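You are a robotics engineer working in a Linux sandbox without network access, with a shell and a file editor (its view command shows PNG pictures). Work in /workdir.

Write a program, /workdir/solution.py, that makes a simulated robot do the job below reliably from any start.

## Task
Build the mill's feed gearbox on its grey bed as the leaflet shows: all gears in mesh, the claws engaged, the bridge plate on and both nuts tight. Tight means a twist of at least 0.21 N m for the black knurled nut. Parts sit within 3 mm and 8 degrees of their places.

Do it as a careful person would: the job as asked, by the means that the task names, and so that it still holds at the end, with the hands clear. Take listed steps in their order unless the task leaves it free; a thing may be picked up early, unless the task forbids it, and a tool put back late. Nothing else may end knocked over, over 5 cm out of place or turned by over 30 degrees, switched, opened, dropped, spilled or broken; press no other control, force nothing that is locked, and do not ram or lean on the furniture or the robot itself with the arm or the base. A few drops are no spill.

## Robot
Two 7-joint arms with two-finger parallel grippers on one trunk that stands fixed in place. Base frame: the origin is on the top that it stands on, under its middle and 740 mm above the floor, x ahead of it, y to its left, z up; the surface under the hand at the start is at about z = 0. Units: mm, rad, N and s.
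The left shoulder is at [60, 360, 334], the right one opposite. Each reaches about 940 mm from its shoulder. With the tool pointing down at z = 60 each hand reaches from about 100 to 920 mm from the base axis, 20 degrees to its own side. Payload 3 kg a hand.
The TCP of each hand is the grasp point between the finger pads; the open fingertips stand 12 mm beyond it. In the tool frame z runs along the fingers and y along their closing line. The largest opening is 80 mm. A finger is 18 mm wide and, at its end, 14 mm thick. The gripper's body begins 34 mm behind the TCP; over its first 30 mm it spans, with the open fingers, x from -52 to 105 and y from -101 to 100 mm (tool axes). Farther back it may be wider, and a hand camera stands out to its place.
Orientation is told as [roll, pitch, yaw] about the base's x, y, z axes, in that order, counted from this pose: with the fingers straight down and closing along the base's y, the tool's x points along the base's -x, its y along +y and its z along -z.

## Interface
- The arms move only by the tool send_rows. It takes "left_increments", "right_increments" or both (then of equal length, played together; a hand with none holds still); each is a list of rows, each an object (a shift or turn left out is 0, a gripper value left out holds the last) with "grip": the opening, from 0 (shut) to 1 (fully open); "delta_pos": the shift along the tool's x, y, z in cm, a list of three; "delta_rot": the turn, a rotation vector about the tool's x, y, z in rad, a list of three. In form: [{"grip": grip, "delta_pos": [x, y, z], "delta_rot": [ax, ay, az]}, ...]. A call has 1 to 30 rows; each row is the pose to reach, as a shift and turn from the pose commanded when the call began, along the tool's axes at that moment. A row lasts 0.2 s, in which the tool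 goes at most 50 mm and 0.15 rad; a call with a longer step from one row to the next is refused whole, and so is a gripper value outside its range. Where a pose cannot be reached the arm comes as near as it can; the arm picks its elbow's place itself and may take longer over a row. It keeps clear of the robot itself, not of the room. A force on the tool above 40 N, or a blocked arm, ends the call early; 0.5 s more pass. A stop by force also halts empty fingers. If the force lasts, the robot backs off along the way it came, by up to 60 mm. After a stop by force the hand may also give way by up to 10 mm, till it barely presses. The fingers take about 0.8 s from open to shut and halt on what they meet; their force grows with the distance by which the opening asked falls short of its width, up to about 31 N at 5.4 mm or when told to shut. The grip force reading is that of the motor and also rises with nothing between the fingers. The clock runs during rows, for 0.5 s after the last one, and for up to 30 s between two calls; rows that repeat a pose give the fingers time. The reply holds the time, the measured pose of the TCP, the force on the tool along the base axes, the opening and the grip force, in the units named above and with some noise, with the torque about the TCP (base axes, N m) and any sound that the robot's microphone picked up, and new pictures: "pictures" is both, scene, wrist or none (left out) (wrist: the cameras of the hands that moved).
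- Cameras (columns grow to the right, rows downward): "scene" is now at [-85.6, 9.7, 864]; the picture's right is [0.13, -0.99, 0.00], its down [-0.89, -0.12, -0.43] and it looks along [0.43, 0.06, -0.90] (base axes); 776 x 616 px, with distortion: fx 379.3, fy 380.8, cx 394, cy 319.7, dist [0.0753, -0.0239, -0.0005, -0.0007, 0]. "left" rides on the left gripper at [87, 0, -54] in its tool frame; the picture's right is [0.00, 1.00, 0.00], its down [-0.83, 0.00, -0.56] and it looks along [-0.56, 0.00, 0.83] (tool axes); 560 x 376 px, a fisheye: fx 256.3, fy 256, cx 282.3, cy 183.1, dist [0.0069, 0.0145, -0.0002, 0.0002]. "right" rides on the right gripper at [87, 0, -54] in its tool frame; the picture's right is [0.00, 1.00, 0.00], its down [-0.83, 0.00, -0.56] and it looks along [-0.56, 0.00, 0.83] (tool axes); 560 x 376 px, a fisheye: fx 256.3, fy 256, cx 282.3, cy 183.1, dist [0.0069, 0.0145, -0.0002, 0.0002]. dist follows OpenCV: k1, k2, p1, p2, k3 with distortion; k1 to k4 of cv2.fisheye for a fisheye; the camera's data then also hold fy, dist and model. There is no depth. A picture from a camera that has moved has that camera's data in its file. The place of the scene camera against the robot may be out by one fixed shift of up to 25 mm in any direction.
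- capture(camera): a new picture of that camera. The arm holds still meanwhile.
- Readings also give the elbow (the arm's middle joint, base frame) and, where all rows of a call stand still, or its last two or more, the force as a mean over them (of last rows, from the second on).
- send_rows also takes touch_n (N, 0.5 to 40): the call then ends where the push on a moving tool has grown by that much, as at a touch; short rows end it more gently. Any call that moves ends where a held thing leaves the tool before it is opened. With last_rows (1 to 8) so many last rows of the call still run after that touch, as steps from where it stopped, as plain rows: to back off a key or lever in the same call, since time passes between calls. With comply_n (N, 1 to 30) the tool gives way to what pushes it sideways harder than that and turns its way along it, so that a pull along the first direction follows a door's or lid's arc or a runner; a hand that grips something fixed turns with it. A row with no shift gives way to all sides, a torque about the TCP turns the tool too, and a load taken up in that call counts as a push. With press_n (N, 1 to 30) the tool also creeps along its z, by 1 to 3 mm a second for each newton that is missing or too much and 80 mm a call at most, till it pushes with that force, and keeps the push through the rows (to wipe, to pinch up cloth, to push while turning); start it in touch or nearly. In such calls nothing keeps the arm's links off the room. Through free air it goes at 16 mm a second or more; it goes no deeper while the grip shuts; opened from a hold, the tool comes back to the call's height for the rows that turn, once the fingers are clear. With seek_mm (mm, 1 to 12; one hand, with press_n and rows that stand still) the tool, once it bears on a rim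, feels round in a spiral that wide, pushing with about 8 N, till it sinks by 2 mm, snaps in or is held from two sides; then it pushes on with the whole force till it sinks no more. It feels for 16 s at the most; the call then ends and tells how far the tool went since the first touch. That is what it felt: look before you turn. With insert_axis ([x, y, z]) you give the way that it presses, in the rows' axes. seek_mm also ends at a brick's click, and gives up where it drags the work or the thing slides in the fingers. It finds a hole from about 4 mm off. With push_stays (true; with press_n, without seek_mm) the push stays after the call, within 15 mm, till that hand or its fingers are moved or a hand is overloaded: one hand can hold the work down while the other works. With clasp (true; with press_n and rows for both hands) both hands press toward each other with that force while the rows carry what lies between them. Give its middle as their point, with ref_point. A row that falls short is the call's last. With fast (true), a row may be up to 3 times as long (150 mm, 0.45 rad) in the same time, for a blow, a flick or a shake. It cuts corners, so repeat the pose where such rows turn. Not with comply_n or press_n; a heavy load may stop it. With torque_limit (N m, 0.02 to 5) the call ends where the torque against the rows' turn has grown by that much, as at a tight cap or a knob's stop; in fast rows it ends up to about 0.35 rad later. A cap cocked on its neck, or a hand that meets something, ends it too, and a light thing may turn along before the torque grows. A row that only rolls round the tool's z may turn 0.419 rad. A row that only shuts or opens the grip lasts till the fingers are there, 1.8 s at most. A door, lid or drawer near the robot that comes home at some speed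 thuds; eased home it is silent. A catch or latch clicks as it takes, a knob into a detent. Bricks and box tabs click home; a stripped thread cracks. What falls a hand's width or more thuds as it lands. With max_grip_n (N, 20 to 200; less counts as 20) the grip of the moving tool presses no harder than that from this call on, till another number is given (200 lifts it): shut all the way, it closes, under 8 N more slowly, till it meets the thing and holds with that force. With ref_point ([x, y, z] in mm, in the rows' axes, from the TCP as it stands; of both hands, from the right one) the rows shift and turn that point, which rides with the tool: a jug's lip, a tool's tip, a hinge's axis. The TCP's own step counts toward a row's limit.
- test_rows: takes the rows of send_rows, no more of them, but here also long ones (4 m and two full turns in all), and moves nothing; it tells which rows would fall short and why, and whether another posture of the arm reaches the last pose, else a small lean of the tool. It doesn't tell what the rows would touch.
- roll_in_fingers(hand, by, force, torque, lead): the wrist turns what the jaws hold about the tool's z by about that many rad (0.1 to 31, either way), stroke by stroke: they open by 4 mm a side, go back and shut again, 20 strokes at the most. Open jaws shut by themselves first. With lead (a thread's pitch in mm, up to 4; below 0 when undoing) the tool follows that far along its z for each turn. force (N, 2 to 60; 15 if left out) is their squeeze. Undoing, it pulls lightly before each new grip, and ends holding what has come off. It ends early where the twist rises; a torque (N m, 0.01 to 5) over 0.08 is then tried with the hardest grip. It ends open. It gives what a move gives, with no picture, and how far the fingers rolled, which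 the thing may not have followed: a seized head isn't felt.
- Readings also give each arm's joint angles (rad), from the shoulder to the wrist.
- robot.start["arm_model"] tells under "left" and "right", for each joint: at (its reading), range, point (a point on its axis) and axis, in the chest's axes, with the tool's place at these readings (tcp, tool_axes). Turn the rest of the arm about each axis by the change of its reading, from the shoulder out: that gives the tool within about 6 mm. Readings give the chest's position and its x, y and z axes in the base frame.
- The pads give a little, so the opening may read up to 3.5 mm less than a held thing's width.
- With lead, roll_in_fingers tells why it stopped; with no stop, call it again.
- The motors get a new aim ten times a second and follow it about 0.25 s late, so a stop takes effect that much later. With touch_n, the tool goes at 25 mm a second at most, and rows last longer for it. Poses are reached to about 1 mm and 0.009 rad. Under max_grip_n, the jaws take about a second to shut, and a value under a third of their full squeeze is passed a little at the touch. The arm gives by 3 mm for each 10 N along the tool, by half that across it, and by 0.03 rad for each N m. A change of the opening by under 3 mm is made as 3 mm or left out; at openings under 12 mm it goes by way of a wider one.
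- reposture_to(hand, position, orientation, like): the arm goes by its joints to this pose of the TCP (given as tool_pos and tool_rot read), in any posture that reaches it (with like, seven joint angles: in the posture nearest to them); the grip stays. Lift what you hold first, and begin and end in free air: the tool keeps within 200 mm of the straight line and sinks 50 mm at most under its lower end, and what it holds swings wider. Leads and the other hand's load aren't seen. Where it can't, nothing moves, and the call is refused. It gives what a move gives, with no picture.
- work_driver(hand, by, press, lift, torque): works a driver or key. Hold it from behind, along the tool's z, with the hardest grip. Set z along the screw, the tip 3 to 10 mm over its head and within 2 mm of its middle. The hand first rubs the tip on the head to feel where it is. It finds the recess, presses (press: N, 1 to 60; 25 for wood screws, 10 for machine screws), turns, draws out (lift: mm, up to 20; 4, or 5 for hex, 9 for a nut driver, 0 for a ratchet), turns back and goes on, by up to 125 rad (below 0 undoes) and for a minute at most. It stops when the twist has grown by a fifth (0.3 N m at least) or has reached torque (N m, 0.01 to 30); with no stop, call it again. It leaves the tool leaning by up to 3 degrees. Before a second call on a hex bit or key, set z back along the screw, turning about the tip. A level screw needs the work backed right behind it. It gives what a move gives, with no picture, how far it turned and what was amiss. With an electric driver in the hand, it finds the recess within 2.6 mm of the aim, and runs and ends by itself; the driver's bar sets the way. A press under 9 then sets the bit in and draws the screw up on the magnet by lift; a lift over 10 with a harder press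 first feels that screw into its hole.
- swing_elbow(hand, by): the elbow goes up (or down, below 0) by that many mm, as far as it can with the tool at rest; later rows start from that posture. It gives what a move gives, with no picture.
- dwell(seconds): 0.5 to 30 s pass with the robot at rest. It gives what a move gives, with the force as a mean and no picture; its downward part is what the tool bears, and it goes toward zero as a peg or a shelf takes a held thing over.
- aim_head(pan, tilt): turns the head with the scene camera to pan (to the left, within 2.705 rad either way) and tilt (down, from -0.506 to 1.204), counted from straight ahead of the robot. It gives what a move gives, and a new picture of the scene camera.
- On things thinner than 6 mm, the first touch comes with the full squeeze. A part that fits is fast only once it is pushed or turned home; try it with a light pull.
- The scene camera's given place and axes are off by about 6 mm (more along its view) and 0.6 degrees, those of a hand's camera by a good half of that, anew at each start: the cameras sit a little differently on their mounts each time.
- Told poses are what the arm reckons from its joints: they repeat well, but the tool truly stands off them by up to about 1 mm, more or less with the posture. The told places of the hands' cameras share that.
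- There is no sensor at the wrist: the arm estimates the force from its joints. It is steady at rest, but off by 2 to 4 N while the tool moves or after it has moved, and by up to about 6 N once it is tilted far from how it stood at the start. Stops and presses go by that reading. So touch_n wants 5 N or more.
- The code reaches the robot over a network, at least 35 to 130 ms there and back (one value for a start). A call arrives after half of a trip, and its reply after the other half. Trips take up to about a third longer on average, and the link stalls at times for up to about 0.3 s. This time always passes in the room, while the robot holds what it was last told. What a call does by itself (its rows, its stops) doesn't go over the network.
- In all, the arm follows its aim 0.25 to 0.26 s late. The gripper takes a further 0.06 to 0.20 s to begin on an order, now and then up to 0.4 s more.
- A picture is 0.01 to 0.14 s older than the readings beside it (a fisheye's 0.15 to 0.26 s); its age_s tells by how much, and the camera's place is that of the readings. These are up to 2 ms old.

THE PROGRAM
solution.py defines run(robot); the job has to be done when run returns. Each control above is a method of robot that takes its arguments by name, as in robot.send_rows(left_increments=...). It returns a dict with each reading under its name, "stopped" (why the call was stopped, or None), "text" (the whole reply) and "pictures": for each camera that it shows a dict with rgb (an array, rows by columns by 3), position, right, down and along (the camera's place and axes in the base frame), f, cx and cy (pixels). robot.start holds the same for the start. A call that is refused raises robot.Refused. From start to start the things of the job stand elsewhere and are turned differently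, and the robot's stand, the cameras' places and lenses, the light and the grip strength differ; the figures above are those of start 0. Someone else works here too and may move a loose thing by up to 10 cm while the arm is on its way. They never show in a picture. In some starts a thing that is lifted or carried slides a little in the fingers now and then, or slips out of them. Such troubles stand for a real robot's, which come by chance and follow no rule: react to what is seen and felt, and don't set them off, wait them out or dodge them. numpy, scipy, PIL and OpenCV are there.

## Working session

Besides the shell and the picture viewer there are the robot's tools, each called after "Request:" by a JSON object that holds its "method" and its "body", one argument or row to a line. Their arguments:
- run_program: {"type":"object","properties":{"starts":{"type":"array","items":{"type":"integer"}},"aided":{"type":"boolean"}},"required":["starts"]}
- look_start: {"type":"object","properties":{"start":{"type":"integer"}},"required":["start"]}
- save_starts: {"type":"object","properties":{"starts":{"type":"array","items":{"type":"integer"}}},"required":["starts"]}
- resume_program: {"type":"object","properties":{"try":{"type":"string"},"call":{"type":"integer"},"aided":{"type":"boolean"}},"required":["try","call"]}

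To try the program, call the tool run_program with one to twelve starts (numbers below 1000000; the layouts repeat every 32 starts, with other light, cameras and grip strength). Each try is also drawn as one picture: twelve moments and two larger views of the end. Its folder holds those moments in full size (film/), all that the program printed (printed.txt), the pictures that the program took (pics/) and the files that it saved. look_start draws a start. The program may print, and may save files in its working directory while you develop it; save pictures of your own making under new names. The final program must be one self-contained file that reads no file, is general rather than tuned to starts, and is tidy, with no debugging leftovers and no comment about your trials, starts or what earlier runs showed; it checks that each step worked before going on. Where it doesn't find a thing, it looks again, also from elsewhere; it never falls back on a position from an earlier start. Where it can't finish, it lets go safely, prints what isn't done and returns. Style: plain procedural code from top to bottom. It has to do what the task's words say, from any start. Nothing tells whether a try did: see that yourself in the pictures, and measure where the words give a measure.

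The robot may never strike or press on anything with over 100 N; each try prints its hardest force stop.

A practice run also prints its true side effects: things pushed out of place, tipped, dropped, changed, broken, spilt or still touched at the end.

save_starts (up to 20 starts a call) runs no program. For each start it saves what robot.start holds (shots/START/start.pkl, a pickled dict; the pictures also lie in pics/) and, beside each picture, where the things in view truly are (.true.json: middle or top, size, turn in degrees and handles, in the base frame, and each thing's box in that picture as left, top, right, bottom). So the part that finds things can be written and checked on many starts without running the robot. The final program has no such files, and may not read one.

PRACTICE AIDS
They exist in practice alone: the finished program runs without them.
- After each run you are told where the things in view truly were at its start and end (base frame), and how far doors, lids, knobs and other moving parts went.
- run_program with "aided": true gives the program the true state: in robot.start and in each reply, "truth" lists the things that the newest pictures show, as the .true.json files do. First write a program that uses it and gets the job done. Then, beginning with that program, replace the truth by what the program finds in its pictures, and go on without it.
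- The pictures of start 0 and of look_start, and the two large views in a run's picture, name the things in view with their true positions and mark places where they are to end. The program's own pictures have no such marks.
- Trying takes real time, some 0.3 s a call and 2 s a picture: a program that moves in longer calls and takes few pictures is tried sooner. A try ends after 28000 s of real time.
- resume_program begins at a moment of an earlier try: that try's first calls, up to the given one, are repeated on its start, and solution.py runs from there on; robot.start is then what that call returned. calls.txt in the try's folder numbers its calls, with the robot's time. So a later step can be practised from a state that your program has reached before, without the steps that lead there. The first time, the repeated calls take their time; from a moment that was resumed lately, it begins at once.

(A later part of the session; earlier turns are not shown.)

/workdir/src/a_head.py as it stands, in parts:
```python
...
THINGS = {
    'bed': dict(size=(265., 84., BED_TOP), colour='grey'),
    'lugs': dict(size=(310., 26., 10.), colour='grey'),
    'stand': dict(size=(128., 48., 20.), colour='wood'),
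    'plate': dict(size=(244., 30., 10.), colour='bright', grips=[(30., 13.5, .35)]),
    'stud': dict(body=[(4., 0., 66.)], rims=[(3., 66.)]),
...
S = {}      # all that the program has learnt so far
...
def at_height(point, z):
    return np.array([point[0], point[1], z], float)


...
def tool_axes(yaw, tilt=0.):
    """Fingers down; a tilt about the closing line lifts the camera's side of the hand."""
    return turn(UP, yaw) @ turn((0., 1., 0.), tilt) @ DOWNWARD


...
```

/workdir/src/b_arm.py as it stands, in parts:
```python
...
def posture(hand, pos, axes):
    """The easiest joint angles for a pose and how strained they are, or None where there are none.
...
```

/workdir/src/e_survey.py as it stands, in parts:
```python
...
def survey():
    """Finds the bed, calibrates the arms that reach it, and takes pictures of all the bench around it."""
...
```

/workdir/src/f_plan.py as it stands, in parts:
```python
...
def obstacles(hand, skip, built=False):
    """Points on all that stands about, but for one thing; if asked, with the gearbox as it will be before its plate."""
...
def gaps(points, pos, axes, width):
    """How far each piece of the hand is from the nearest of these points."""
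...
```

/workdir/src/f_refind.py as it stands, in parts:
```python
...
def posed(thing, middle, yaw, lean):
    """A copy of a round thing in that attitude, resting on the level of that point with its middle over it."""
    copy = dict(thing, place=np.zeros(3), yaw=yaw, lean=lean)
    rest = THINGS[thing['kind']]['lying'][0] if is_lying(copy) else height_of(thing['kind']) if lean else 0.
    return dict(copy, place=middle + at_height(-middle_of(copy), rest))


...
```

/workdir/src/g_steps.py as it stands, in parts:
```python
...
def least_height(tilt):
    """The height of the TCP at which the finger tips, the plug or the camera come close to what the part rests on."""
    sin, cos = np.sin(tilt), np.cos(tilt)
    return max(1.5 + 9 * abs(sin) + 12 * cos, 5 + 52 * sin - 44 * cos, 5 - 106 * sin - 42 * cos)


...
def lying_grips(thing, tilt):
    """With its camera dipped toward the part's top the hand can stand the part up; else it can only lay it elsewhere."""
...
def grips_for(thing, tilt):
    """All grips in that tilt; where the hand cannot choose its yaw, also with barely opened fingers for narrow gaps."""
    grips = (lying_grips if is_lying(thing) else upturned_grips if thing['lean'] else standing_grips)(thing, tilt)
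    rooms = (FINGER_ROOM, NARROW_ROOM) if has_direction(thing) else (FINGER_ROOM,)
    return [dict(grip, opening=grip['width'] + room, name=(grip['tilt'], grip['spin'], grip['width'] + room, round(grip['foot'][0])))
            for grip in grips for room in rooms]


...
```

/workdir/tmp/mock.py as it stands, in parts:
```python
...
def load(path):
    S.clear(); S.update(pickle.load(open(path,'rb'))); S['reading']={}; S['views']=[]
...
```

```bash
cd /workdir && cat src/c_see.py src/d_fit.py src/e_survey.py
```

```text
# ---------------------------------------------------------------- pictures

def make_view(hand, picture, pos, axes):
    """A hand camera's picture, with its colours told against those of the green mat."""
    logs = np.log(cv2.GaussianBlur(picture['rgb'].astype(np.float32), (0, 0), .7) + 4)
    smooth = cv2.GaussianBlur(logs, (0, 0), 2)
    green = (2 * smooth[..., 1] - smooth[..., 0] - smooth[..., 2] > .28) & (smooth[..., 1] > 3.3)
    green[:, :40] = green[:, -40:] = green[310:] = False
    if green.sum() > 8000 or hand not in S['mat']:
        S['mat'][hand] = np.median(smooth[green] if green.any() else smooth.reshape(-1, 3), 0)
    logs -= S['mat'][hand]
    colours = np.dstack([logs.mean(2), logs[..., 0] - logs[..., 1], logs[..., 2] - logs[..., 1]])
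    view = dict(hand=hand, pos=pos, axes=axes, colours=colours, dist=np.array(picture['dist']),
                focal=np.array([picture['f'], picture['fy']]), centre=np.array([picture['cx'], picture['cy']]))
    view['open'] = open_pixels(view)
    return view


def camera_place(view):
    pos, axes = S['mount'][view['hand']]
    return view['pos'] + view['axes'] @ pos, view['axes'] @ axes


def project(view, points):
    pos, axes = camera_place(view)
    seen = (points - pos) @ axes
    off = np.hypot(seen[..., 0], seen[..., 1]) + 1e-9
    angle = np.arctan2(off, seen[..., 2])
    bent = angle * np.polyval(np.r_[view['dist'][::-1], 1.], angle ** 2)
    return seen[..., :2] * (bent / off)[..., None] * view['focal'] + view['centre']


def open_pixels(view):
    """The part of the picture that is inside the lens and not hidden by the hand."""
    mask = np.zeros(view['colours'].shape[:2], np.float32)
    cv2.circle(mask, np.int32(view['centre']), 275, 1, -1)
    mask[:2] = mask[308:] = 0
    inner = S['reading'][view['hand'] + '_gripper_width'] / 2
    for side in (-1, 1):
        corners = np.array([(x, side * y, z) for x in (-14, 14)
                            for y, z in ((inner - 4, 16), (inner + 18, 16), (inner + 31, -20), (inner - 4, -34))])
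        outline = cv2.convexHull(np.int32(project(view, view['pos'] + corners @ view['axes'].T)))
        cv2.fillConvexPoly(mask, outline, 0)
    return mask


def sample(image, pixels):
    flat = np.float32(pixels).reshape(-1, pixels.shape[-2], 2)
    values = cv2.remap(image, flat[..., 0], flat[..., 1], cv2.INTER_LINEAR)
    return values.reshape(pixels.shape[:-1] + image.shape[2:])


def likeness(view, colour):
    middle, spread = COLOURS[colour]
    return np.exp(-.5 * (((view['colours'] - np.float32(middle)) / np.float32(spread)) ** 2).sum(2))


def shows(view, point, radius):
    return sample(view['open'], project(view, point + radius * RING)).mean() > .9


# ---------------------------------------------------------------- finding things by their colour

def mosaic(views, colour, grid, z):
    """How much the level z looks like that colour, mostly as the nearest views show it."""
    total, weight = np.zeros((2,) + grid.shape[:2], np.float32)
    points = grid + z * UP
    for view in views:
        pixels = project(view, points)
        distance = np.linalg.norm(points - camera_place(view)[0], axis=2)
        share = np.float32(sample(view['open'], pixels) * (400 / np.maximum(distance, 300)) ** 6)
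        total += share * sample(likeness(view, colour), pixels)
        weight += share
    return total / (weight + .01)


def mean_over(image, mask):
    return cv2.filter2D(image, -1, np.float32(mask) / max(mask.sum(), 1), borderType=cv2.BORDER_CONSTANT)


def round_scores(views, kind, grid):
    """For each place, how much a standing part of that kind seems to be there."""
    part, cell = THINGS[kind], grid[1, 0, 0] - grid[0, 0, 0]
    inner, outer, z = part['face']
    reach = cell * np.ceil((outer + 12) / cell)
    radius = np.linalg.norm(floor_grid((0, 0), reach, reach, cell), axis=2)
    top = mosaic(views, part['colour'], grid, z)
    score = mean_over(top, (radius >= inner) & (radius <= outer))
    score -= .8 * mean_over(top, (radius > outer + 5) & (radius < outer + 11))
    score -= .4 * mean_over(top, radius < min(inner, 8.5) - 2)
    return score


def long_scores(views, kind, grid, yaws):
    """For each place, how much a flat thing of that kind seems to be there, and how it is turned."""
    size, cell = np.array(THINGS[kind]['size']), grid[1, 0, 0] - grid[0, 0, 0]
    reach = cell * np.ceil((size[0] / 2 + 20) / cell)
    around = floor_grid((0, 0), reach, reach, cell)
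    top = mosaic(views, THINGS[kind]['colour'], grid, size[2])
    scores = []
    for yaw in yaws:
        out = np.abs(around @ turn(UP, yaw))[..., :2] - size[:2] / 2
        beside, beyond = (out[..., 0] < 0) & (abs(out[..., 1] - 6) < 4), (out[..., 1] < 0) & (abs(out[..., 0] - 6) < 4)
        scores.append(mean_over(top, out.max(2) < 0) - .5 * mean_over(top, beside) - .3 * mean_over(top, beyond))
    return np.max(scores, 0), np.array(yaws)[np.argmax(scores, 0)]


def peaks(score, grid, count, spacing=20.):
    """The best places of a score map, as (score, place, index)."""
    score, found = score.copy(), []
    for _ in range(count):
        index = np.unravel_index(score.argmax(), score.shape)
        found.append((float(score[index]), grid[index].copy(), index))
        score[np.linalg.norm(grid - grid[index], axis=2) < spacing] = -9
    return found


# ---------------------------------------------------------------- measuring things by their edges

def best_place(score, centre, directions, reach, steps=(1., .3, .1)):
    """Searches along these directions, from coarse to fine, for the place with the highest score."""
    for step in steps:
        count = np.ceil(reach / step)
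        offsets = np.stack(np.meshgrid(*[np.arange(-count, count + 1) * step] * len(directions)), -1)
        places = centre + offsets.reshape(-1, len(directions)) @ np.array(directions)
        scores = score(places)
        centre, reach = places[scores.argmax()], step
    return centre, float(scores.max())


def change_between(view, before, after):
    """The change of colour from one set of pixels to another, zero where they are hidden."""
    change = sample(view['colours'], after) - sample(view['colours'], before)
    return change * (sample(view['open'], before) * sample(view['open'], after) > .99)[..., None]


def find_hole(view, near, radius, reach):
    """The middle of a dark round hole in a level face, and its contrast."""
    pixel_size = np.linalg.norm(near - camera_place(view)[0]) / view['focal'][0]
    for margin in (.4 * radius, pixel_size):
        def darkness(places):
            inside, outside = (project(view, places[:, None] + r * RING) for r in (radius - margin, radius + margin))
            return change_between(view, inside, outside)[..., 0].mean(1)
        near, contrast = best_place(darkness, near, LEVEL, reach)
        reach = 1.
    return near, contrast


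def outline(thing, eye):
    """Points on those edges of a round thing that show from the eye, counted from its foot, and the edges' directions."""
    shape, axes = THINGS[thing['kind']], axes_of(thing)
    eye = (eye - thing['place']) @ axes
    points = [radius * RING + z * UP for radius, z in shape['rims']]
    directions = [np.cross(UP, RING)] * len(points)
    for radius, bottom, top in shape['body']:
        heights = np.arange(bottom + 3, top - 2, 3.)[:, None] * UP
        for side in (-1, 1):
            points.append(heights + radius * heading(bearing(eye) + side * np.arccos(radius / max(np.hypot(*eye[:2]), radius))))
            directions.append(np.tile(UP, (len(heights), 1)))
    points, directions = np.vstack(points), np.vstack(directions)
    rays = points[:, None] + np.arange(2., 60., 1.5)[:, None] * eye / np.linalg.norm(eye)
    off_axis, along = np.hypot(rays[..., 0], rays[..., 1]), rays[..., 2]
    hidden = np.any([(off_axis < radius - .5) & (along > bottom + .5) & (along < top - 1) for radius, bottom, top in shape['body']], (0, 2))
    return points[~hidden] @ axes.T, directions[~hidden] @ axes.T


def fit_edges(view, thing, directions, reach):
    """The place, within reach along these directions, at which a round thing's edges show best, and how well."""
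    points, along = outline(thing, camera_place(view)[0])
    along = project(view, thing['place'] + points + along) - project(view, thing['place'] + points)
    across = along[:, ::-1] * (1, -1) / (np.linalg.norm(along, axis=1, keepdims=True) + 1e-9)

    def sharpness(places):
        pixels = project(view, places[:, None] + points)
        change = change_between(view, pixels - across, pixels + across) * np.float32([1., 1.5, 1.5])
        return np.tanh(np.linalg.norm(change, axis=-1) / .3).mean(1)
    return best_place(sharpness, thing['place'], directions, reach)


def fit_plate(view, plate):
    """Measures the plate's place, and which way round it lies, by its holes. Tells whether enough of them showed."""
    holes = [(along - BED_MIDDLE, HOLE_RADIUS) for along in AXLE_PLACES] + [(along - BED_MIDDLE, 4.3) for along in STUD_PLACES]
    top = plate['place'] + height_of('plate') * UP
    for yaw in (plate['yaw'], plate['yaw'] + np.pi):
        found = [(along, *find_hole(view, top + along * heading(yaw), radius, 6.)) for along, radius in holes]
        found = [(along, *place) for along, place, contrast in found if contrast > .3]
        if len(found) >= 3:
            alongs, places = np.array(found)[:, :1], np.array(found)[:, 1:]
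            line = heading(bearing(((alongs - alongs.mean()) * places).sum(0)))
            middles = places - alongs * line
            log('   plate holes', alongs.ravel(), np.ptp(middles, axis=0))  #DBG
            if np.ptp(middles, axis=0).max() < 2.5:
                plate.update(place=at_height(np.median(middles, 0), plate['place'][2]), yaw=bearing(line))
                return True
    return False


# ---------------------------------------------------------------- looking round

def look_round(hand, spots):
    views = []
    for spot in spots:
        pos, axes = around_shoulder(hand, *spot)
        if S['bed'] and abs(pos[1] - S['bed'][hand][1]) > KIT_REACH + 100:
            continue
        if travel(hand, pos, axes):
            views.append(look(hand))
    return views


def look_over_bench():
    return [view for hand in S['hands'] for view in look_round(hand, NEAR_SPOTS + FAR_SPOTS)]


def find_bed():
    grid = floor_grid((300, 0), 300, 900, 3.)
    for shift in (0., .25):
        for hand in HANDS:
            S['views'] += look_round(hand, [(inward + shift, *rest) for inward, *rest in NEAR_SPOTS])
        scores, yaws = long_scores(S['views'], 'bed', grid, np.pi / 2 + np.arange(-.5, .51, .05))
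        score, place, index = peaks(scores, grid, 1)[0]
        log('bed', score, place, yaws[index])  #DBG
        if score > .4:
            S['bed'] = {hand: np.r_[place[:2], yaws[index]] for hand in HANDS}
            return
    raise Stuck('the bed was not found')


def fit_mount(hand, views):
    """Fits how a camera really sits on its hand, and where the bed is, to the bed's holes in these views."""
    def misses(values, sightings):
        S['mount'][hand] = MOUNT[0] + values[:3], MOUNT[1] @ cv2.Rodrigues(values[3:6])[0]
        S['bed'][hand] = values[6:]
        errors = [project(view, on_bed(hand, along, BED_TOP)) - pixel for view, along, pixel in sightings]
        return np.r_[np.ravel(errors) / .3, values[:3] / 4, values[3:6] / .008]

    values = np.r_[np.zeros(6), S['bed'][hand]]
    for reach in (22., 8., 3.):
        sightings = []
        for view in views:
            for along in AXLE_PLACES:
                place, contrast = find_hole(view, on_bed(hand, along, BED_TOP), HOLE_RADIUS, reach)
                if contrast > .12 and sample(view['open'], project(view, place + 8 * RING)).min() > .99:
                    sightings.append((view, along, project(view, place)))
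        if len(sightings) < 9:
            return False
        values = least_squares(misses, values, loss='soft_l1', x_scale='jac', args=(sightings,)).x
    errors = np.abs(misses(values, sightings)[:-6]) * .3
    log('mount', hand, len(sightings), values[:3], values[3:6] * 1000, values[6:8], round(values[8], 4), 'px', np.percentile(errors, [50, 90, 100]))  #DBG
    return np.median(errors) < .5


def orient_bed(hand, views):
    """The studs stand at unequal distances from the middle axle; they tell which end of the bed is which."""
    evidence = [sum(fit_edges(view, dict(kind='stud', place=on_bed(hand, way * along, BED_TOP), yaw=0., lean=0.), LEVEL, 1.)[1]
                    for view in views for along in STUD_PLACES) for way in (1, -1)]
    log('studs', hand, evidence)  #DBG
    if evidence[1] > evidence[0]:
        S['bed'][hand] = S['bed'][hand] + (0., 0., np.pi)


def calibrate(hand):
    """Looks at the bed's holes from places along it, with the hand turned all ways. Tells whether the fit is good."""
    views = []
    for shift in (0., .35):
        for twist, along, z in ((-1.8, -70, 145), (-1.1, 70, 215), (-.4, 70, 145), (.3, -70, 215),
                                (1., -70, 145), (1.7, 70, 145), (2.4, 0, 215), (3., 0, 145)):
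            line = on_bed(hand, along) - shoulder(hand)
            pos, axes = around_shoulder(hand, SIDE[hand] * bearing(line), np.clip(np.hypot(*line[:2]), 340, 740), z)
            if travel(hand, pos, turn(UP, SIDE[hand] * (twist + shift)) @ axes):
                views.append(look(hand))
        if fit_mount(hand, views):
            orient_bed(hand, views)
            S['views'] += views[1::2]
            return True
    return False


def survey():
    """Finds the bed, calibrates the arms that reach it, and takes pictures of all the bench around it."""
    find_bed()
    for hand in HANDS[::-1]:
        if apart(on_bed(hand, 0.), shoulder(hand)) < 800 and calibrate(hand):
            S['hands'].append(hand)
            S['views'] += look_round(hand, FAR_SPOTS)
    if not S['hands']:
        raise Stuck("the bed's holes could not be measured")
    S['views'] = [view for view in S['views'] if view['hand'] in S['hands']]


# ---------------------------------------------------------------- what stands where

def best_spot(views, kind, grid, others, near=None):
    """The likeliest place on the grid for a loose thing of that kind, clear of the others, as (score, place, yaw)."""
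    if is_flat(kind):
        scores, yaws = long_scores(views, kind, grid, np.arange(0, np.pi, .05))
    else:
        scores, yaws = round_scores(views, kind, grid), np.zeros(grid.shape[:2])
    for other in others:
        scores[footprint(other, grid, 7.)] = -1
    scores[np.abs(grid[..., 1] - on_bed(S['hands'][0], 0.)[1]) > KIT_REACH] -= .3
    if near is not None:
        scores[np.linalg.norm(grid - near, axis=2) > 9] = -1
    score, place, index = peaks(scores, grid, 1)[0]
    return score, place, yaws[index]


def take_stock():
    """Lists the bed and the kit's parts, the most distinct kinds first."""
    hand = S['hands'][0]
    for kind in ('bed', 'lugs'):
        add_thing(kind, on_bed(hand, BED_MIDDLE), S['bed'][hand][2], loose=False)
    for along in STUD_PLACES:
        add_thing('stud', on_bed(hand, along, BED_TOP), loose=False)
    grid = floor_grid((290, S['bed'][hand][1]), 290, KIT_REACH + 60, 2.)
    for kind in ('stand', 'plate', 'cream gear', 'steel gear', 'brass gear', 'bush', 'bush', 'bush',
                 'pillar', 'pillar', 'spacer', 'black gear', 'nut', 'nut'):
        score, place, yaw = best_spot(S['views'], kind, grid, S['things'])
        add_thing(kind, place, yaw)
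        log('stock', kind, place, '%.2f' % score, 'err %.1f' % terr(S['things'][-1]))  #DBG
        if kind == 'stand':
            for along in STAND_PLACES:
                add_thing('axle', at_height(place + along * heading(yaw), STAND_FLOOR))
    S['stock'] = [dict(thing) for thing in S['things']]


def map_clutter():
    """Whatever else hides the mat from all sides is in the way. Leaflets, far back, lean away from their foot."""
    cell, levels = 8., np.array([3., 15., 28., 42., 56., 70., 90., 115., 145., 180., 220.])
    grid = floor_grid((480, S['bed'][S['hands'][0]][1]), 256, KIT_REACH + 200, cell)
    points = grid + levels[:, None, None, None] * UP
    solid = np.ones(points.shape[:-1], bool)
    for view in S['views']:
        mat = cv2.erode(np.float32(likeness(view, 'mat') > .2) * view['open'], np.ones((3, 3)))
        solid &= sample(mat, project(view, points)) < .5
    solid[5:] = np.logical_and.accumulate(solid[5:])
    for thing in S['things']:
        solid[:, footprint(thing, grid, 22.)] = False
    for hand in HANDS:
        solid[3:, np.linalg.norm(grid - at_height(shoulder(hand), 0), axis=2) < 260] = False
    height = (solid * (1.15 * levels + 6)[:, None, None]).max(0)
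    for row in np.flatnonzero(grid[:, 0, 0] > 480):
        height[row] = np.minimum(height[row], height[row - 1] + 1.45 * cell + 4 * (height[row - 1] == 0))
    layers = [grid[height > z] + np.minimum(height[height > z], z + 20)[:, None] * UP for z in np.arange(0., 270., 20.)]
    S['clutter'] = np.vstack(layers)
    S['height'] = (grid, height)  #DBG
```

```bash
cd /workdir && cat src/f_plan.py src/f_refind.py src/y_dbg.py; cat build.py; cat tmp/mock.py tmp/ed.py tmp/lv.py
```

```text
# ---------------------------------------------------------------- keeping clear

def robot_body(hand):
    """Points on the mast, the arms' bases and the other arm's shoulder."""
    mast = at_height(S['chest'], 0.)
    pieces = [(mast, 55., 0., 15.), (mast, 37., 15., 140.), (mast - (35., 0., 0.), 37., 140., 450.),
              (shoulder(hand), 94., 0., 200.), (shoulder(OTHER[hand]), 101., 0., 240.), (shoulder(OTHER[hand]), 125., 240., 420.)]
    return np.vstack([at_height(centre, 0.) + column(*piece) for centre, *piece in pieces])


def obstacles(hand, skip, built=False):
    """Points on all that stands about, but for one thing; if asked, with the gearbox as it will be before its plate."""
    things = others_than(skip)
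    if built:
        things += [dict(kind=kind, place=on_bed(hand, along, seat), yaw=0., lean=0.)
                   for kind, along, seat in STEPS if kind not in ('plate', 'nut')]
    return np.vstack([S['clutter'], robot_body(hand)] + [cloud(thing) for thing in things])


def gaps(points, pos, axes, width):
    """How far each piece of the hand is from the nearest of these points."""
    inner = min(width, 80.) / 2
    pieces = np.array([
        [(-9, inner, -10), (9, inner + 14, 12)],        # finger tips
        [(-11, inner, -34), (11, inner + 28, -10)],     # finger roots
        [(-31, 0, -100), (31, 45, -34)],                # palm
        [(-31, 45, -100), (31, 102, -34)],              # ends of the body
        [(-53, 0, -100), (-31, 40, -44)],               # plug
        [(31, 0, -100), (106, 18, -42)],                # camera
        [(-60, 0, -260), (60, 60, -100)],               # wrist
    ], np.float32)
    local = np.float32((points - pos) @ axes)
    local = local[(np.abs(local + (0, 0, 120)) < (125, 125, 150)).all(1), None]
    local[..., 1] = np.abs(local[..., 1])
    return np.maximum(pieces[:, 0] - local, local - pieces[:, 1]).max(2).min(0, initial=99.)


def ways_to(hand, points, place, foot, width, tilt, yaws):
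    """The poses, as (cost, position, axes), in which the hand can come down among these points till a foot
    (given in the tool's axes) is at that place; the roomiest and easiest first."""
    points = points[np.linalg.norm(points[:, :2] - place[:2], axis=1) < 330]
    ways = []
    for yaw in yaws:
        axes = tool_axes(yaw, tilt)
        pos = place - axes @ foot
        found = posture(hand, pos, axes)
        over = at_height(pos, APPROACH_HEIGHT)
        if found and posture(hand, over, axes):
            room = np.minimum(gaps(points, pos, axes, width), gaps(points, over, axes, 80.))
            if room.min() > 0:
                ways.append((10 * np.exp(-room / 4).sum() + found[1] + 4 * abs(tilt), pos, axes))
    return sorted(ways, key=lambda way: way[0])


# ---------------------------------------------------------------- getting about

def in_the_open(hand, pos, axes):
    """The pose above and ahead of this one that is far enough from the robot's body for a move by the joints."""
    x = pos[0]
    for centre, radius in ((shoulder(OTHER[hand]), 295.), (S['chest'], 240.), (shoulder(hand), 310.)):
        if abs(pos[1] - centre[1]) < radius:
            x = max(x, centre[0] + np.sqrt(radius ** 2 - (pos[1] - centre[1]) ** 2))
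    spot = np.array([x, pos[1], max(pos[2], TRAVEL_HEIGHT)])
    return spot, turn(UP, bearing(spot - shoulder(hand)) - bearing(pos - shoulder(hand))) @ axes


def path_is_clear(hand, pos):
    """Whether the hand and its load pass all tall things when it swings round its shoulder to pos."""
    held = S['held']
    reach = 145. + abs(held['foot'][0]) if held and held['thing']['kind'] == 'plate' else 120.
    ends = [(bearing(point - shoulder(hand)), apart(point, shoulder(hand)), point[2]) for point in (S['aim'][hand][0], pos)]
    for angle, distance, z in np.linspace(*ends, 12)[1:-1]:
        tall = S['clutter'][S['clutter'][:, 2] > z - 20]
        if (np.linalg.norm(tall[:, :2] - (shoulder(hand) + distance * heading(angle))[:2], axis=1) < reach).any():
            return False
    return True


def withdraw(hand):
    rise(hand)
    pos, axes = S['aim'][hand]
    spot, spot_axes = in_the_open(hand, pos, axes)
    if np.linalg.norm(spot - pos) > 1:
        move(hand, spot, spot_axes)


def swing(hand, pos, axes):
    """Takes a hand from wherever it is to a pose in the open, by way of high points near the shoulder where it needs room."""
    withdraw(hand)
    if path_is_clear(hand, pos) and jump(hand, pos, axes):
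        return True
    for point, point_axes in (S['aim'][hand], (pos, axes)):
        spot, _ = around_shoulder(hand, SIDE[hand] * bearing(point - shoulder(hand)), 430., 260.)
        jump(hand, in_the_open(hand, spot, point_axes)[0], point_axes)
    return jump(hand, pos, axes)


def travel(hand, pos, axes, *beyond):
    """Brings a hand to a pose over the bench from which it can go straight on to the poses beyond,
    with the other arm out of the way. Tells whether it got there."""
    spot, spot_axes = in_the_open(hand, pos, axes)
    if posture(hand, spot, spot_axes) is None:
        return False
    if S['working'] != hand:
        roomy = hand == 'right' or (S['bed'] and S['bed'][hand][1] < 150)
        swing(OTHER[hand], *around_shoulder(OTHER[hand], -1.4 if roomy else -.4, 500., 380.))
        S['working'] = hand
    if not swing(hand, spot, spot_axes):
        return False
    if np.allclose(spot, pos) and not beyond:
        return True
    return can_reach(hand, (pos, axes), *beyond) and move(hand, pos, axes)


def come_over(hand, ways):
    """Brings the hand over its goal in the first of these ways that the robot can go down in. Tells whether it did."""
    return any(travel(hand, at_height(pos, APPROACH_HEIGHT), axes, (pos, axes)) for _, pos, axes in ways[:4])


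# ---------------------------------------------------------------- keeping track of the parts

def shift_thing(thing, place, yaw):
    spin = wrap(yaw - thing['yaw'], np.pi)
    if thing['kind'] == 'stand':
        for axle in S['things']:
            if axle['kind'] == 'axle' and axle['loose'] and axle['place'][2] == STAND_FLOOR:
                axle.update(place=place + turn(UP, spin) @ (axle['place'] - thing['place']), failed=set())
    thing.update(place=place, yaw=thing['yaw'] + spin, failed=set())


def follow_moves(view):
    """Takes note of loose things near the hand that no longer stand where they stood."""
    for thing in S['things']:
        if not thing['loose'] or thing['lean'] or thing['place'][2] > 0 or apart(thing['place'], view['pos']) > 260:
            continue
        others, grid = [other for other in others_than(thing) if other['kind'] != 'axle'], floor_grid(thing['place'], 130, 130, 2.)
        here = best_spot([view], thing['kind'], grid, others, thing['place'])
        if here[0] < .25 and shows(view, thing['place'] + 20 * UP, 15.):
            score, place, yaw = best_spot([view], thing['kind'], grid, others)
            log('   gone', thing['kind'], thing['place'], '%.2f' % here[0], '-> %.2f' % score, place, 'err %.1f' % terr(thing, S['reading'].get('truth')))  #DBG
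            if score > max(.25, 2 * here[0]):
                log('   MOVED', thing['kind'], 'err %.1f' % terr(dict(thing, place=place), S['reading'].get('truth')))  #DBG
                shift_thing(thing, place, yaw)


def posed(thing, middle, yaw, lean):
    """A copy of a round thing in that attitude, resting on the level of that point with its middle over it."""
    copy = dict(thing, place=np.zeros(3), yaw=yaw, lean=lean)
    rest = THINGS[thing['kind']]['lying'][0] if is_lying(copy) else height_of(thing['kind']) if lean else 0.
    return dict(copy, place=middle + at_height(-middle_of(copy), rest))


def silhouette(view, thing):
    mask = np.zeros(view['open'].shape, np.float32)
    pieces = [cloud(thing)] if is_flat(thing['kind']) else [
        thing['place'] + np.vstack([radius * RING + z * UP for z in ends]) @ axes_of(thing).T for radius, *ends in shell(thing['kind'])]
    for points in pieces:
        cv2.fillConvexPoly(mask, cv2.convexHull(np.int32(project(view, points) * 4)), 1, shift=2)
    return mask


def evidence_of(view, thing):
    """How much each pixel looks like this part, and whether it counts: flat things are a background, others hide it."""
    coloured = np.minimum(2 * likeness(view, THINGS[thing['kind']]['colour']), 1)
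    evidence, weight = np.maximum(coloured, .6 - 1.2 * likeness(view, 'mat')), view['open'].copy()
    for other in others_than(thing):
        covered = cv2.dilate(silhouette(view, other), np.ones((5, 5))) > 0
        if is_flat(other['kind']):
            evidence[covered] = (coloured * (1 - likeness(view, THINGS[other['kind']]['colour'])))[covered]
        else:
            weight[covered] = 0
    return evidence, weight


def shape_scores(view, evidence, weight, thing, shifts):
    """How well the pixels that look like a part fill its silhouette, and no more, with the part shifted by each of these."""
    inside = silhouette(view, thing)
    wider = cv2.dilate(inside, np.ones((9, 9)))
    x, y, width, height = cv2.boundingRect(np.uint8(wider))
    if min(width, height) < 10:
        return np.zeros(len(shifts))
    middle = project(view, middle_of(thing)[None])
    corners = project(view, middle_of(thing) + shifts) - middle + (x, y)
    means = []
    for mask in (inside, wider - inside):
        mask = mask[y:y + height, x:x + width]
        total, seen = (sample(cv2.matchTemplate(image, mask, cv2.TM_CCORR), corners) for image in (evidence * weight, weight))
        means.append(total / np.maximum(seen, .5 * mask.sum() + 1))
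    return means[0] - means[1]


def fit_attitude(view, thing):
    """Fits a round thing's place, and its yaw if it lies, to its edges. Returns the fitted copy and its score."""
    place, score = fit_edges(view, thing, LEVEL, 6.)
    best = dict(thing, place=place)
    for step in (.12, .04) if is_lying(thing) else ():
        middle = middle_of(best)
        for yaw in best['yaw'] + step * np.array([-2, -1, 1, 2]):
            trial = dict(best, yaw=yaw)
            trial['place'] = trial['place'] + middle - middle_of(trial)
            place, trial_score = fit_edges(view, trial, LEVEL, 1.)
            if trial_score > score:
                best, score = dict(trial, place=place), trial_score
    return best, score


def floor_under(point):
    return max([0.] + [thing['place'][2] + height_of(thing['kind']) for thing in S['things']
                       if is_flat(thing['kind']) and footprint(thing, point, 0.)])


def identify(views, thing, near):
    """How a round part lies near this point, as a fitted copy and its score."""
    shape, shifts = THINGS[thing['kind']], floor_grid((0, 0), 30, 30, 2.).reshape(-1, 3)
    groups = [[(0., 0.)], [(yaw, np.pi / 2 - shape['lying'][1]) for yaw in ALL_YAWS[:12]]]
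    if not shape.get('reversible'):
        groups += [[(0., np.pi)], [(yaw + np.pi, lean) for yaw, lean in groups[1]]]
    seen, fits = [(view, *evidence_of(view, thing)) for view in views], []
    for floor in {floor_under(near + offset) for offset in 15 * RING[::9]}:
        for group in groups:
            trials = []
            for yaw, lean in group:
                trial = posed(thing, at_height(near, floor), yaw, lean)
                scores = np.mean([shape_scores(*sight, trial, shifts) for sight in seen], 0)
                trials.append((scores.max(), dict(trial, place=trial['place'] + shifts[scores.argmax()])))
            filled, trial = max(trials, key=lambda entry: entry[0])
            fitted = [fit_attitude(view, trial) for view in views]
            spread = np.ptp([middle_of(fit) for fit, _ in fitted], axis=0).max()
            edges = [(score - .3) * len(outline(fit, camera_place(view)[0])[0]) / 120 for view, (fit, score) in zip(views, fitted)]
            fits.append((filled + np.mean(edges) - .015 * spread, fitted[-1][0]))
            log('      try lean %.2f yaw %.2f floor %.0f' % (trial['lean'], trial['yaw'], floor), middle_of(fitted[-1][0]), 'filled %.2f' % filled, np.array([score for _, score in fitted]), np.array(edges), 'spread %.1f' % spread, '=> %.2f' % fits[-1][0])  #DBG
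    return max(fits, key=lambda entry: entry[0])


def likely_places(views, thing):
    """Places that now look like a part of that kind and did not at first, the likeliest first."""
    kind, home = thing['kind'], at_height(thing['place'], 0.)
    grid = floor_grid((270, S['bed'][S['working']][1]), 420, KIT_REACH + 340, 3.)
    size = max(min(max(shell(kind))[0], 14.), 6.)
    total, weight = np.zeros((2,) + grid.shape[:2], np.float32)
    for view in views:
        evidence, counts = evidence_of(view, thing)
        pixels = project(view, grid + size * UP)
        share = sample(counts, pixels) * np.float32(400 / np.maximum(np.linalg.norm(grid - camera_place(view)[0], axis=2), 300)) ** 6
        total += share * sample(evidence, pixels)
        weight += share
    radius = np.linalg.norm(floor_grid((0, 0), 51, 51, 3.), axis=2)
    now = total / (weight + .05)
    scores = mean_over(now, radius < size) - mean_over(now, (radius > 36) & (radius < 51))
    before = cv2.dilate(1 - np.minimum(2 * mosaic(S['views'], 'mat', grid, 4.), 1), np.ones((3, 3)))
    for first in S['stock']:
        before[footprint(first, grid, 10 + height_of(first['kind']) / 2)] = 0
    scores -= .7 * mean_over(before, radius < size) + np.linalg.norm(grid - home, axis=2) / 2500
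    D['map'] = (now, before, scores)  #DBG
    return [place for score, place, _ in peaks(scores, grid, 3, 45.) if score > .12]


def look_closely(place):
    """Up to two close pictures of a place from different sides."""
    for hand in sorted(S['hands'], key=lambda hand: abs(apart(place, shoulder(hand)) - 480) - 100 * (hand == S['working'])):
        points, views = obstacles(hand, None), []
        for tilt in (0., .35, .7):
            ways = ways_to(hand, points, place, tool_axes(0., tilt).T @ (-50 * np.sin(tilt), 0., -105.), 90., tilt, ALL_YAWS)
            for _ in range(2):
                ways = [way for way in ways if all(abs(wrap(yaw_of(way[2]) - yaw_of(view['axes']))) > 1. for view in views)]
                if len(views) < 2 and come_over(hand, ways):
                    pos, axes = S['aim'][hand]
                    move(hand, at_height(pos, 105.), width=80., rest=2)
                    views.append(look(hand))
        if views:
            return views
    return []


def look_about(point):
    hand, views = S['working'], []
    line = point - shoulder(hand)
    for inward in (0., -.35, .35):
        if travel(hand, *around_shoulder(hand, SIDE[hand] * bearing(line) + inward, np.clip(np.hypot(*line[:2]) + 40, 380, 600), 260., .4)):
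            views.append(look(hand))
    return views


def find_plate(views, plate):
    score, place, yaw = best_spot(views, 'plate', floor_grid(plate['place'], 260, 260, 2.), others_than(plate))
    log('   PLATE', score, place, yaw, lost_truth(plate))  #DBG
    if score > .4:
        plate.update(place=place, yaw=yaw, failed=set())
    return score > .4


def find_again(thing):
    """Looks for a part that is not as it was: at its last place, close by, and then all over the bench."""
    rise(S['working'])
    set_opening(S['working'], 80.)
    for stage in range(4):
        D['tag'] = 'search_' + thing['kind'][:5]; D['info'] = dict(thing)  #DBG
        views = [] if stage == 0 else look_about(thing['place']) if stage == 1 else look_over_bench()
        if thing['kind'] == 'plate':
            if views and find_plate(views, thing):
                return
            continue
        for place in likely_places(views, thing) if views else [at_height(middle_of(thing), 0.)]:
            D['tag'] = 'close_' + thing['kind'][:5]; D['info'] = dict(thing, near=place)  #DBG
            close = look_closely(place)
            score, found = identify(close, thing, place) if close else (0., thing)
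            log('   CANDIDATE', stage, thing['kind'], place, '%.2f' % score, middle_of(found), 'lean %.2f yaw %.2f' % (found['lean'], found['yaw']), 'truly', lost_truth(thing))  #DBG
            if score > .6 and apart(middle_of(found), place) < 29:
                return thing.update(found, failed=set())
    raise Stuck('the %s was not found again' % thing['kind'])


def measure(view, thing):
    """Measures a part's place closely. Tells whether it is there."""
    if thing['kind'] == 'plate':
        return fit_plate(view, thing)
    found, score = fit_attitude(view, thing)
    log('   fit', thing['kind'], found['place'], 'moved', found['place'] - thing['place'], '%.2f' % (found['yaw'] - thing['yaw']), 'score %.2f' % score, 'truth %.1f' % terr(found, S['reading'].get('truth')))  #DBG
    if score < .4 or (thing['place'][2] == 0 and identify([view], thing, thing['place'])[1]['lean']):
        return False
    thing.update(found)
    return True


np.set_printoptions(precision=2, suppress=True, linewidth=200)
D = dict(n=0, tag='v', truth={}, log=None, held=False, aided=False)
def log(*a):
    if D['log'] is None: D['log'] = open('log.txt', 'w')
    print(*a, file=D['log'], flush=True)
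def keep(hand, picture):
    r = S['reading']
    for t in r.get('truth') or []:
        D['truth'][(t['name'], *t['centre'][:2])] = t
    pickle.dump(dict(pic=picture, truth=r.get('truth'), pose=pose(hand), hand=hand, mount=S['mount'][hand], bed=S['bed'].get(hand), info=D.get('info'),
                     things=S['things'], mat=S['mat'].get(hand),
                     r={k: v for k, v in r.items() if k not in ('pictures', 'truth')}), open(f"v{D['n']:03d}_{D['tag']}.pkl", 'wb'))
    D['n'] += 1


NM={'flanged bush':'bush','short spacer':'spacer','blue pillar':'pillar','black knurled nut':'nut','bridge plate':'plate','steel axle':'axle','axle stand':'stand'}
def terr(thing, T=None):
    T = T or D['truth'].values()
    return min([apart(middle_of(thing), t['centre']) for t in T if NM.get(t['name'], t['name']) == thing['kind']] or [-1])
def save(name):
    log('SAVE', name, 't', S['reading']['t'])
    pickle.dump({k: v for k, v in S.items() if k not in ('robot', 'views', 'reading')}, open(name + '.state', 'wb'))
def restore(robot, path):
    S.update(pickle.load(open('/workdir/runs/' + path + '.state', 'rb')), robot=robot, reading=robot.start, views=[])


def tr(goal, kind):
    return [(t['centre'],t['foot_top_z'],t['tilt'],t['yaw']) for t in S['reading'].get('truth') or [] if apart(t['centre'],goal)<12 and NM.get(t['name'],t['name'])==kind]
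def held_error(hand):
    kind=S['held']['thing']['kind']; pos,axes=pose(hand)
    T=[t for t in S['reading'].get('truth') or [] if NM.get(t['name'],t['name'])==kind and np.linalg.norm(t['centre']-pos)<90]
    if T:
        e=turn(UP,yaw_of(axes)).T@(T[0]['centre']-held_foot(hand)-UP*height_of(kind)/2)
        log('   SLID' if np.abs(e).max()>1.8 or T[0]['tilt']>1.5 and kind!='steel gear' else '   held',kind,e,'tilt',T[0]['tilt'],'width %.1f'%(opening(hand)-S['held']['width']))


def lost_truth(thing):
    known = [o for o in others_than(thing) if o['kind'] == thing['kind']]
    return [(t['centre'], t['tilt']) for t in S['reading'].get('truth') or [] if NM.get(t['name'], t['name']) == thing['kind'] and all(apart(t['centre'], middle_of(o)) > 8 for o in known)]


import sys,glob,re
mode=sys.argv[1]
s=''.join(open(f).read() for f in sorted(glob.glob('/workdir/src/[a-h]_*.py')))
if mode=='final':
    s=''.join(l for l in s.splitlines(True) if '#DBG' not in l).rstrip()+'\n'
else:
    s=s.rstrip()+'\n\n\n'+open('/workdir/src/y_dbg.py').read()
    if mode!='dbg': s+=open(f'/workdir/src/z_{mode}.py').read()
open('/workdir/solution.py','w').write(s)
compile(s,'solution.py','exec'); print(len(s.splitlines()),'lines')
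import dis,builtins,types
ns={}; code=compile(s,'solution.py','exec'); exec(code,ns)
used=set()
def walk(c):
    for i in dis.get_instructions(c):
        if i.opname in('LOAD_GLOBAL','LOAD_NAME'):
            used.add(i.argval)
            if i.argval not in ns and not hasattr(builtins,i.argval): print('UNDEFINED',i.argval,'in',c.co_name)
    for k in c.co_consts:
        if isinstance(k,types.CodeType): walk(k)
walk(code)
if mode=='final': print('unused:',[n for n in ns if n not in used and not n.startswith('__') and n!='run'])
import sys,pickle,time
exec(open('/workdir/solution.py').read())
log=print
def load(path):
    S.clear(); S.update(pickle.load(open(path,'rb'))); S['reading']={}; S['views']=[]
def show(p): return p and ('%.1f'%p[0],p[2],p[3]['name'],'later',np.array(p[3]['later']),p[4])
def edit(f,*pairs):
    f='/workdir/src/'+f; s=open(f).read()
    for x,y in pairs:
        assert s.count(x)==1,(x,s.count(x)); s=s.replace(x,y)
    open(f,'w').write(s)
def between(f,a,b,new):
    f='/workdir/src/'+f; s=open(f).read()
    i=s.index(a); j=s.index(b,i+1) if b else len(s)
    open(f,'w').write(s[:i]+new+s[j:])
import sys,glob,pickle
exec(open('/workdir/solution.py').read())
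def lv(f, mount=None):
    d=pickle.load(open(f,'rb')); h=d['hand']
    S.setdefault('mat',{}); S.setdefault('mount',{}); S.setdefault('bed',{})
    S['reading']=d['r']; S['mount'][h]=d['mount'] if mount is None else mount; S['bed'][h]=d['bed']
    v=make_view(h,d['pic'],*d['pose']); v['rgb']=d['pic']['rgb']; v['d']=d
    return v
def crop(v,centre,half=40,k=5,pts=()):
    c=project(v,np.array([centre],float))[0]
    M=np.array([[k,0,k*(half-c[0])],[0,k,k*(half-c[1])]])
    im=cv2.warpAffine(v['rgb'],M,(2*half*k,2*half*k),flags=cv2.INTER_CUBIC)[...,::-1].copy()
    for P in pts:
        for p in project(v,np.array(P,float).reshape(-1,3)):
            q=M@np.r_[p,1]; cv2.circle(im,(int(q[0]*8),int(q[1]*8)),8,(0,0,255),-1,cv2.LINE_AA,3)
    return im
def grid_out(ims,n,f='/workdir/tmp/m.png'):
    ims=list(ims)
    while len(ims)%n: ims.append(ims[0]*0)
    cv2.imwrite(f,np.vstack([np.hstack(ims[i:i+n]) for i in range(0,len(ims),n)]))
```

```bash
cd /workdir && ls runs/032_start70 | grep state | head -30; cat > tmp/p1.py <<'E'
exec(open('/workdir/tmp/mock.py').read())
load('/workdir/runs/032_start70/survey.state')
for t in S['things']: print(t['kind'],t['place'])
print(S['bed'],S['hands'])
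for kind in ('axle','bush','pillar','spacer','nut','black gear','brass gear','steel gear','cream gear'):
    th=[t for t in S['things'] if t['kind']==kind][0]
    ly=posed(th,np.array([450.,-200,0]),3.0,np.pi/2-THINGS[kind]['lying'][1])
    gs=lying_grips(ly,0.)
    print(kind,[(g['tilt'],g['spin'],np.round(g['foot'],1),np.round(g['later'],2)) for g in gs])
    for g in gs:
        print('    tcp', ly['place']-tool_axes(ly['yaw']-g['spin'],g['tilt'])@g['foot'], least_height(g['tilt']))
E
python3 tmp/p1.py
```

```text
step1.state
step10.state
step11.state
step12.state
step13.state
step14.state
step15.state
step16.state
step2.state
step3.state
step4.state
step5.state
step6.state
step7.state
step8.state
step9.state
survey.state
bed [267.48  50.47   0.  ]
lugs [267.48  50.47   0.  ]
stud [267.35 157.97  20.  ]
stud [267.61 -57.03  20.  ]
stand [218.   285.97   0.  ]
axle [223.15 246.31   6.  ]
axle [218.   285.97   6.  ]
axle [212.85 325.64   6.  ]
plate [382.   107.97   0.  ]
cream gear [448.   -78.03   0.  ]
steel gear [ 328.   -136.03    0.  ]
brass gear [ 254.   -256.03    0.  ]
bush [380.   291.97   0.  ]
bush [474.   251.97   0.  ]
bush [380.   417.97   0.  ]
pillar [112.    59.97   0.  ]
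pillar [320.   309.97   0.  ]
spacer [180.   -76.03   0.  ]
black gear [ 188.   -170.03    0.  ]
nut [456.   105.97   0.  ]
nut [176.    25.97   0.  ]
{'right': array([267.29,  57.56,   1.57]), 'left': array([267.47,  57.97,   1.57])} ['left', 'right']
axle [(0.0, 0.0, array([63. ,  0. ,  8.5]), array([0.  , 1.57])), (0.0, 3.141592653589793, array([-63. ,  -0. ,   8.5]), array([0.  , 1.57])), (-0.42, 3.141592653589793, array([-53. ,  -0. ,  35.8]), array([1.15, 0.  ]))]
    tcp [ 425.25 -196.47   13.5 ] 13.5
    tcp [ 425.25 -196.47   13.5 ] 13.5
    tcp [ 425.25 -196.47   16.13] 16.12691136128383
bush [(0.0, 0.0, array([41.8,  0. ,  0.8]), array([0.  , 1.67])), (0.0, 3.141592653589793, array([-41.8,  -0. ,   0.8]), array([0.  , 1.67])), (-0.42, 3.141592653589793, array([-36.7,  -0. ,  20.2]), array([1.25, 0.  ]))]
    tcp [ 431.78 -197.4    13.5 ] 13.5
    tcp [ 431.78 -197.4    13.5 ] 13.5
    tcp [ 431.78 -197.4    16.13] 16.12691136128383
pillar [(0.0, 0.0, array([42. , -0. ,  3.5]), array([0.  , 1.57])), (0.0, 3.141592653589793, array([-42. ,  -0. ,   3.5]), array([0.  , 1.57])), (-0.42, 3.141592653589793, array([-35.9,  -0. ,  22.7]), array([1.15, 0.  ]))]
    tcp [ 432.18 -197.46   13.5 ] 13.5
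    tcp [ 432.18 -197.46   13.5 ] 13.5
    tcp [ 432.18 -197.46   16.13] 16.12691136128383
spacer [(0.0, 0.0, array([19. , -0. ,  1.5]), array([0.  , 1.57])), (0.0, 3.141592653589793, array([-19. ,  -0. ,   1.5]), array([0.  , 1.57])), (-0.42, 3.141592653589793, array([-15.7,  -0. ,  11.5]), array([1.15, 0.  ]))]
    tcp [ 442.58 -198.94   13.5 ] 13.5
    tcp [ 442.58 -198.94   13.5 ] 13.5
    tcp [ 442.58 -198.94   16.13] 16.12691136128383
nut [(0.0, 0.0, array([13., -0.,  0.]), array([0.  , 1.57])), (0.0, 3.141592653589793, array([-13.,  -0.,   0.]), array([0.  , 1.57])), (-0.42, 3.141592653589793, array([-11.2,  -0. ,   6.7]), array([1.15, 0.  ])), (-0.55, 3.141592653589793, array([-5.9, -0. , 15.3]), array([1.02, 0.  ]))]
    tcp [ 445.55 -199.36   14.6 ] 13.5
    tcp [ 445.55 -199.36   14.6 ] 13.5
    tcp [ 445.55 -199.36   16.13] 16.12691136128383
    tcp [ 445.55 -199.36   24.6 ] 24.59881634015064
black gear [(0.0, 0.0, array([36.9,  0. , -8.5]), array([0.  , 1.81])), (0.0, 3.141592653589793, array([-36.9,  -0. ,  -8.5]), array([0.  , 1.81])), (-0.42, 3.141592653589793, array([-36.1,  -0. ,   9.7]), array([1.39, 0.  ])), (-0.55, 3.141592653589793, array([-30.1,  -0. ,  21.5]), array([1.26, 0.  ]))]
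    tcp [ 433.65 -197.67   13.5 ] 13.5
    tcp [ 433.65 -197.67   13.5 ] 13.5
    tcp [ 433.65 -197.67   16.13] 16.12691136128383
    tcp [ 433.65 -197.67   24.6 ] 24.59881634015064
brass gear [(0.0, 0.0, array([19., -0.,  0.]), array([0.  , 1.57])), (0.0, 3.141592653589793, array([-19.,  -0.,   0.]), array([0.  , 1.57])), (-0.42, 3.141592653589793, array([-17.3,  -0. ,   7.7]), array([1.15, 0.  ])), (-0.55, 3.141592653589793, array([-14.8,  -0. ,  12.1]), array([1.02, 0.  ]))]
    tcp [ 443.07 -199.01   22.  ] 13.5
    tcp [ 443.07 -199.01   22.  ] 13.5
    tcp [ 443.07 -199.01   22.  ] 16.12691136128383
    tcp [ 443.07 -199.01   24.6 ] 24.59881634015064
steel gear [(0.0, 0.0, array([13.5,  0. ,  9.5]), array([0.  , 1.57])), (0.0, 3.141592653589793, array([-13.5,  -0. ,   9.5]), array([0.  , 1.57])), (-0.42, 3.141592653589793, array([-8.5, -0. , 14.2]), array([1.15, 0.  ])), (-0.55, 3.141592653589793, array([-6.5, -0. , 15.2]), array([1.02, 0.  ]))]
    tcp [ 448.02 -199.72   46.5 ] 13.5
    tcp [ 448.02 -199.72   46.5 ] 13.5
    tcp [ 448.02 -199.72   46.5 ] 16.12691136128383
    tcp [ 448.02 -199.72   46.5 ] 24.59881634015064
cream gear [(0.0, 0.0, array([13.5,  0. ,  7. ]), array([0.  , 1.57])), (0.0, 3.141592653589793, array([-13.5,  -0. ,   7. ]), array([0.  , 1.57])), (-0.42, 3.141592653589793, array([-9.5, -0. , 11.9]), array([1.15, 0.  ])), (-0.55, 3.141592653589793, array([-7.9, -0. , 13. ]), array([1.02, 0.  ]))]
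    tcp [ 446.04 -199.44   41.5 ] 13.5
    tcp [ 446.04 -199.44   41.5 ] 13.5
    tcp [ 446.04 -199.44   41.5 ] 16.12691136128383
    tcp [ 446.04 -199.44   41.5 ] 24.59881634015064
```

```bash
cd /workdir && cat > tmp/p1.py <<'E'
exec(open('/workdir/tmp/mock.py').read())
load('/workdir/runs/032_start70/survey.state')
for kind in ('axle','bush'):
    th=[t for t in S['things'] if t['kind']==kind][0]
    th.update(posed(th,np.array([450.,-200,0]),3.0,np.pi/2-THINGS[kind]['lying'][1]))
    for g in grips_for(th,0.):
        for hand in ('right',):
            pts=obstacles(hand,th)
            axes=tool_axes(th['yaw']-g['spin'],g['tilt']); pos=th['place']-axes@g['foot']
            print(kind,g['name'],posture(hand,pos,axes) is not None, gaps(pts,pos,axes,g['opening']), gaps(pts,at_height(pos,165),axes,80.))
E
python3 tmp/p1.py
```

```text
axle (0.0, 0.0, 24.0, 63) True [58.33 45.49 36.33 28.5  39.5  30.03 63.1 ] [99. 99. 99. 99. 99. 99. 99.]
axle (0.0, 0.0, 12.0, 63) True [58.33 51.49 36.33 28.5  39.5  30.03 63.1 ] [99. 99. 99. 99. 99. 99. 99.]
axle (0.0, 3.141592653589793, 24.0, -63) True [58.33 45.49 36.33 28.5  45.5  37.5  63.1 ] [99. 99. 99. 99. 99. 99. 99.]
axle (0.0, 3.141592653589793, 12.0, -63) True [58.33 51.49 36.33 28.5  45.5  37.5  63.1 ] [99. 99. 99. 99. 99. 99. 99.]
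axle (-0.42, 3.141592653589793, 24.0, -53) True [54.16 45.49 32.16 25.87 47.2  -0.12 50.06] [99. 99. 99. 99. 99. 99. 99.]
axle (-0.42, 3.141592653589793, 12.0, -53) True [54.16 51.49 32.16 25.87 47.2  -0.12 50.06] [99. 99. 99. 99. 99. 99. 99.]
bush (0.0, 0.0, 30.0, 42) True [10.   14.17 37.5  28.5  44.94 30.03 61.39] [99. 99. 99. 99. 99. 99. 99.]
bush (0.0, 0.0, 18.0, 42) True [ 4.   13.5  37.5  28.5  44.94 30.03 61.39] [99. 99. 99. 99. 99. 99. 99.]
bush (0.0, 3.141592653589793, 30.0, -42) True [10.   14.17 37.5  28.5  41.9  37.5  61.39] [99. 99. 99. 99. 99. 99. 99.]
bush (0.0, 3.141592653589793, 18.0, -42) True [ 4.   13.5  37.5  28.5  41.9  37.5  61.39] [99. 99. 99. 99. 99. 99. 99.]
bush (-0.42, 3.141592653589793, 30.0, -37) True [10.   10.67 31.6  23.18 45.92 -0.16 49.44] [99. 99. 99. 99. 99. 99. 99.]
bush (-0.42, 3.141592653589793, 18.0, -37) True [ 4.    9.39 31.6  23.18 45.92 -0.16 49.44] [99. 99. 99. 99. 99. 99. 99.]
```

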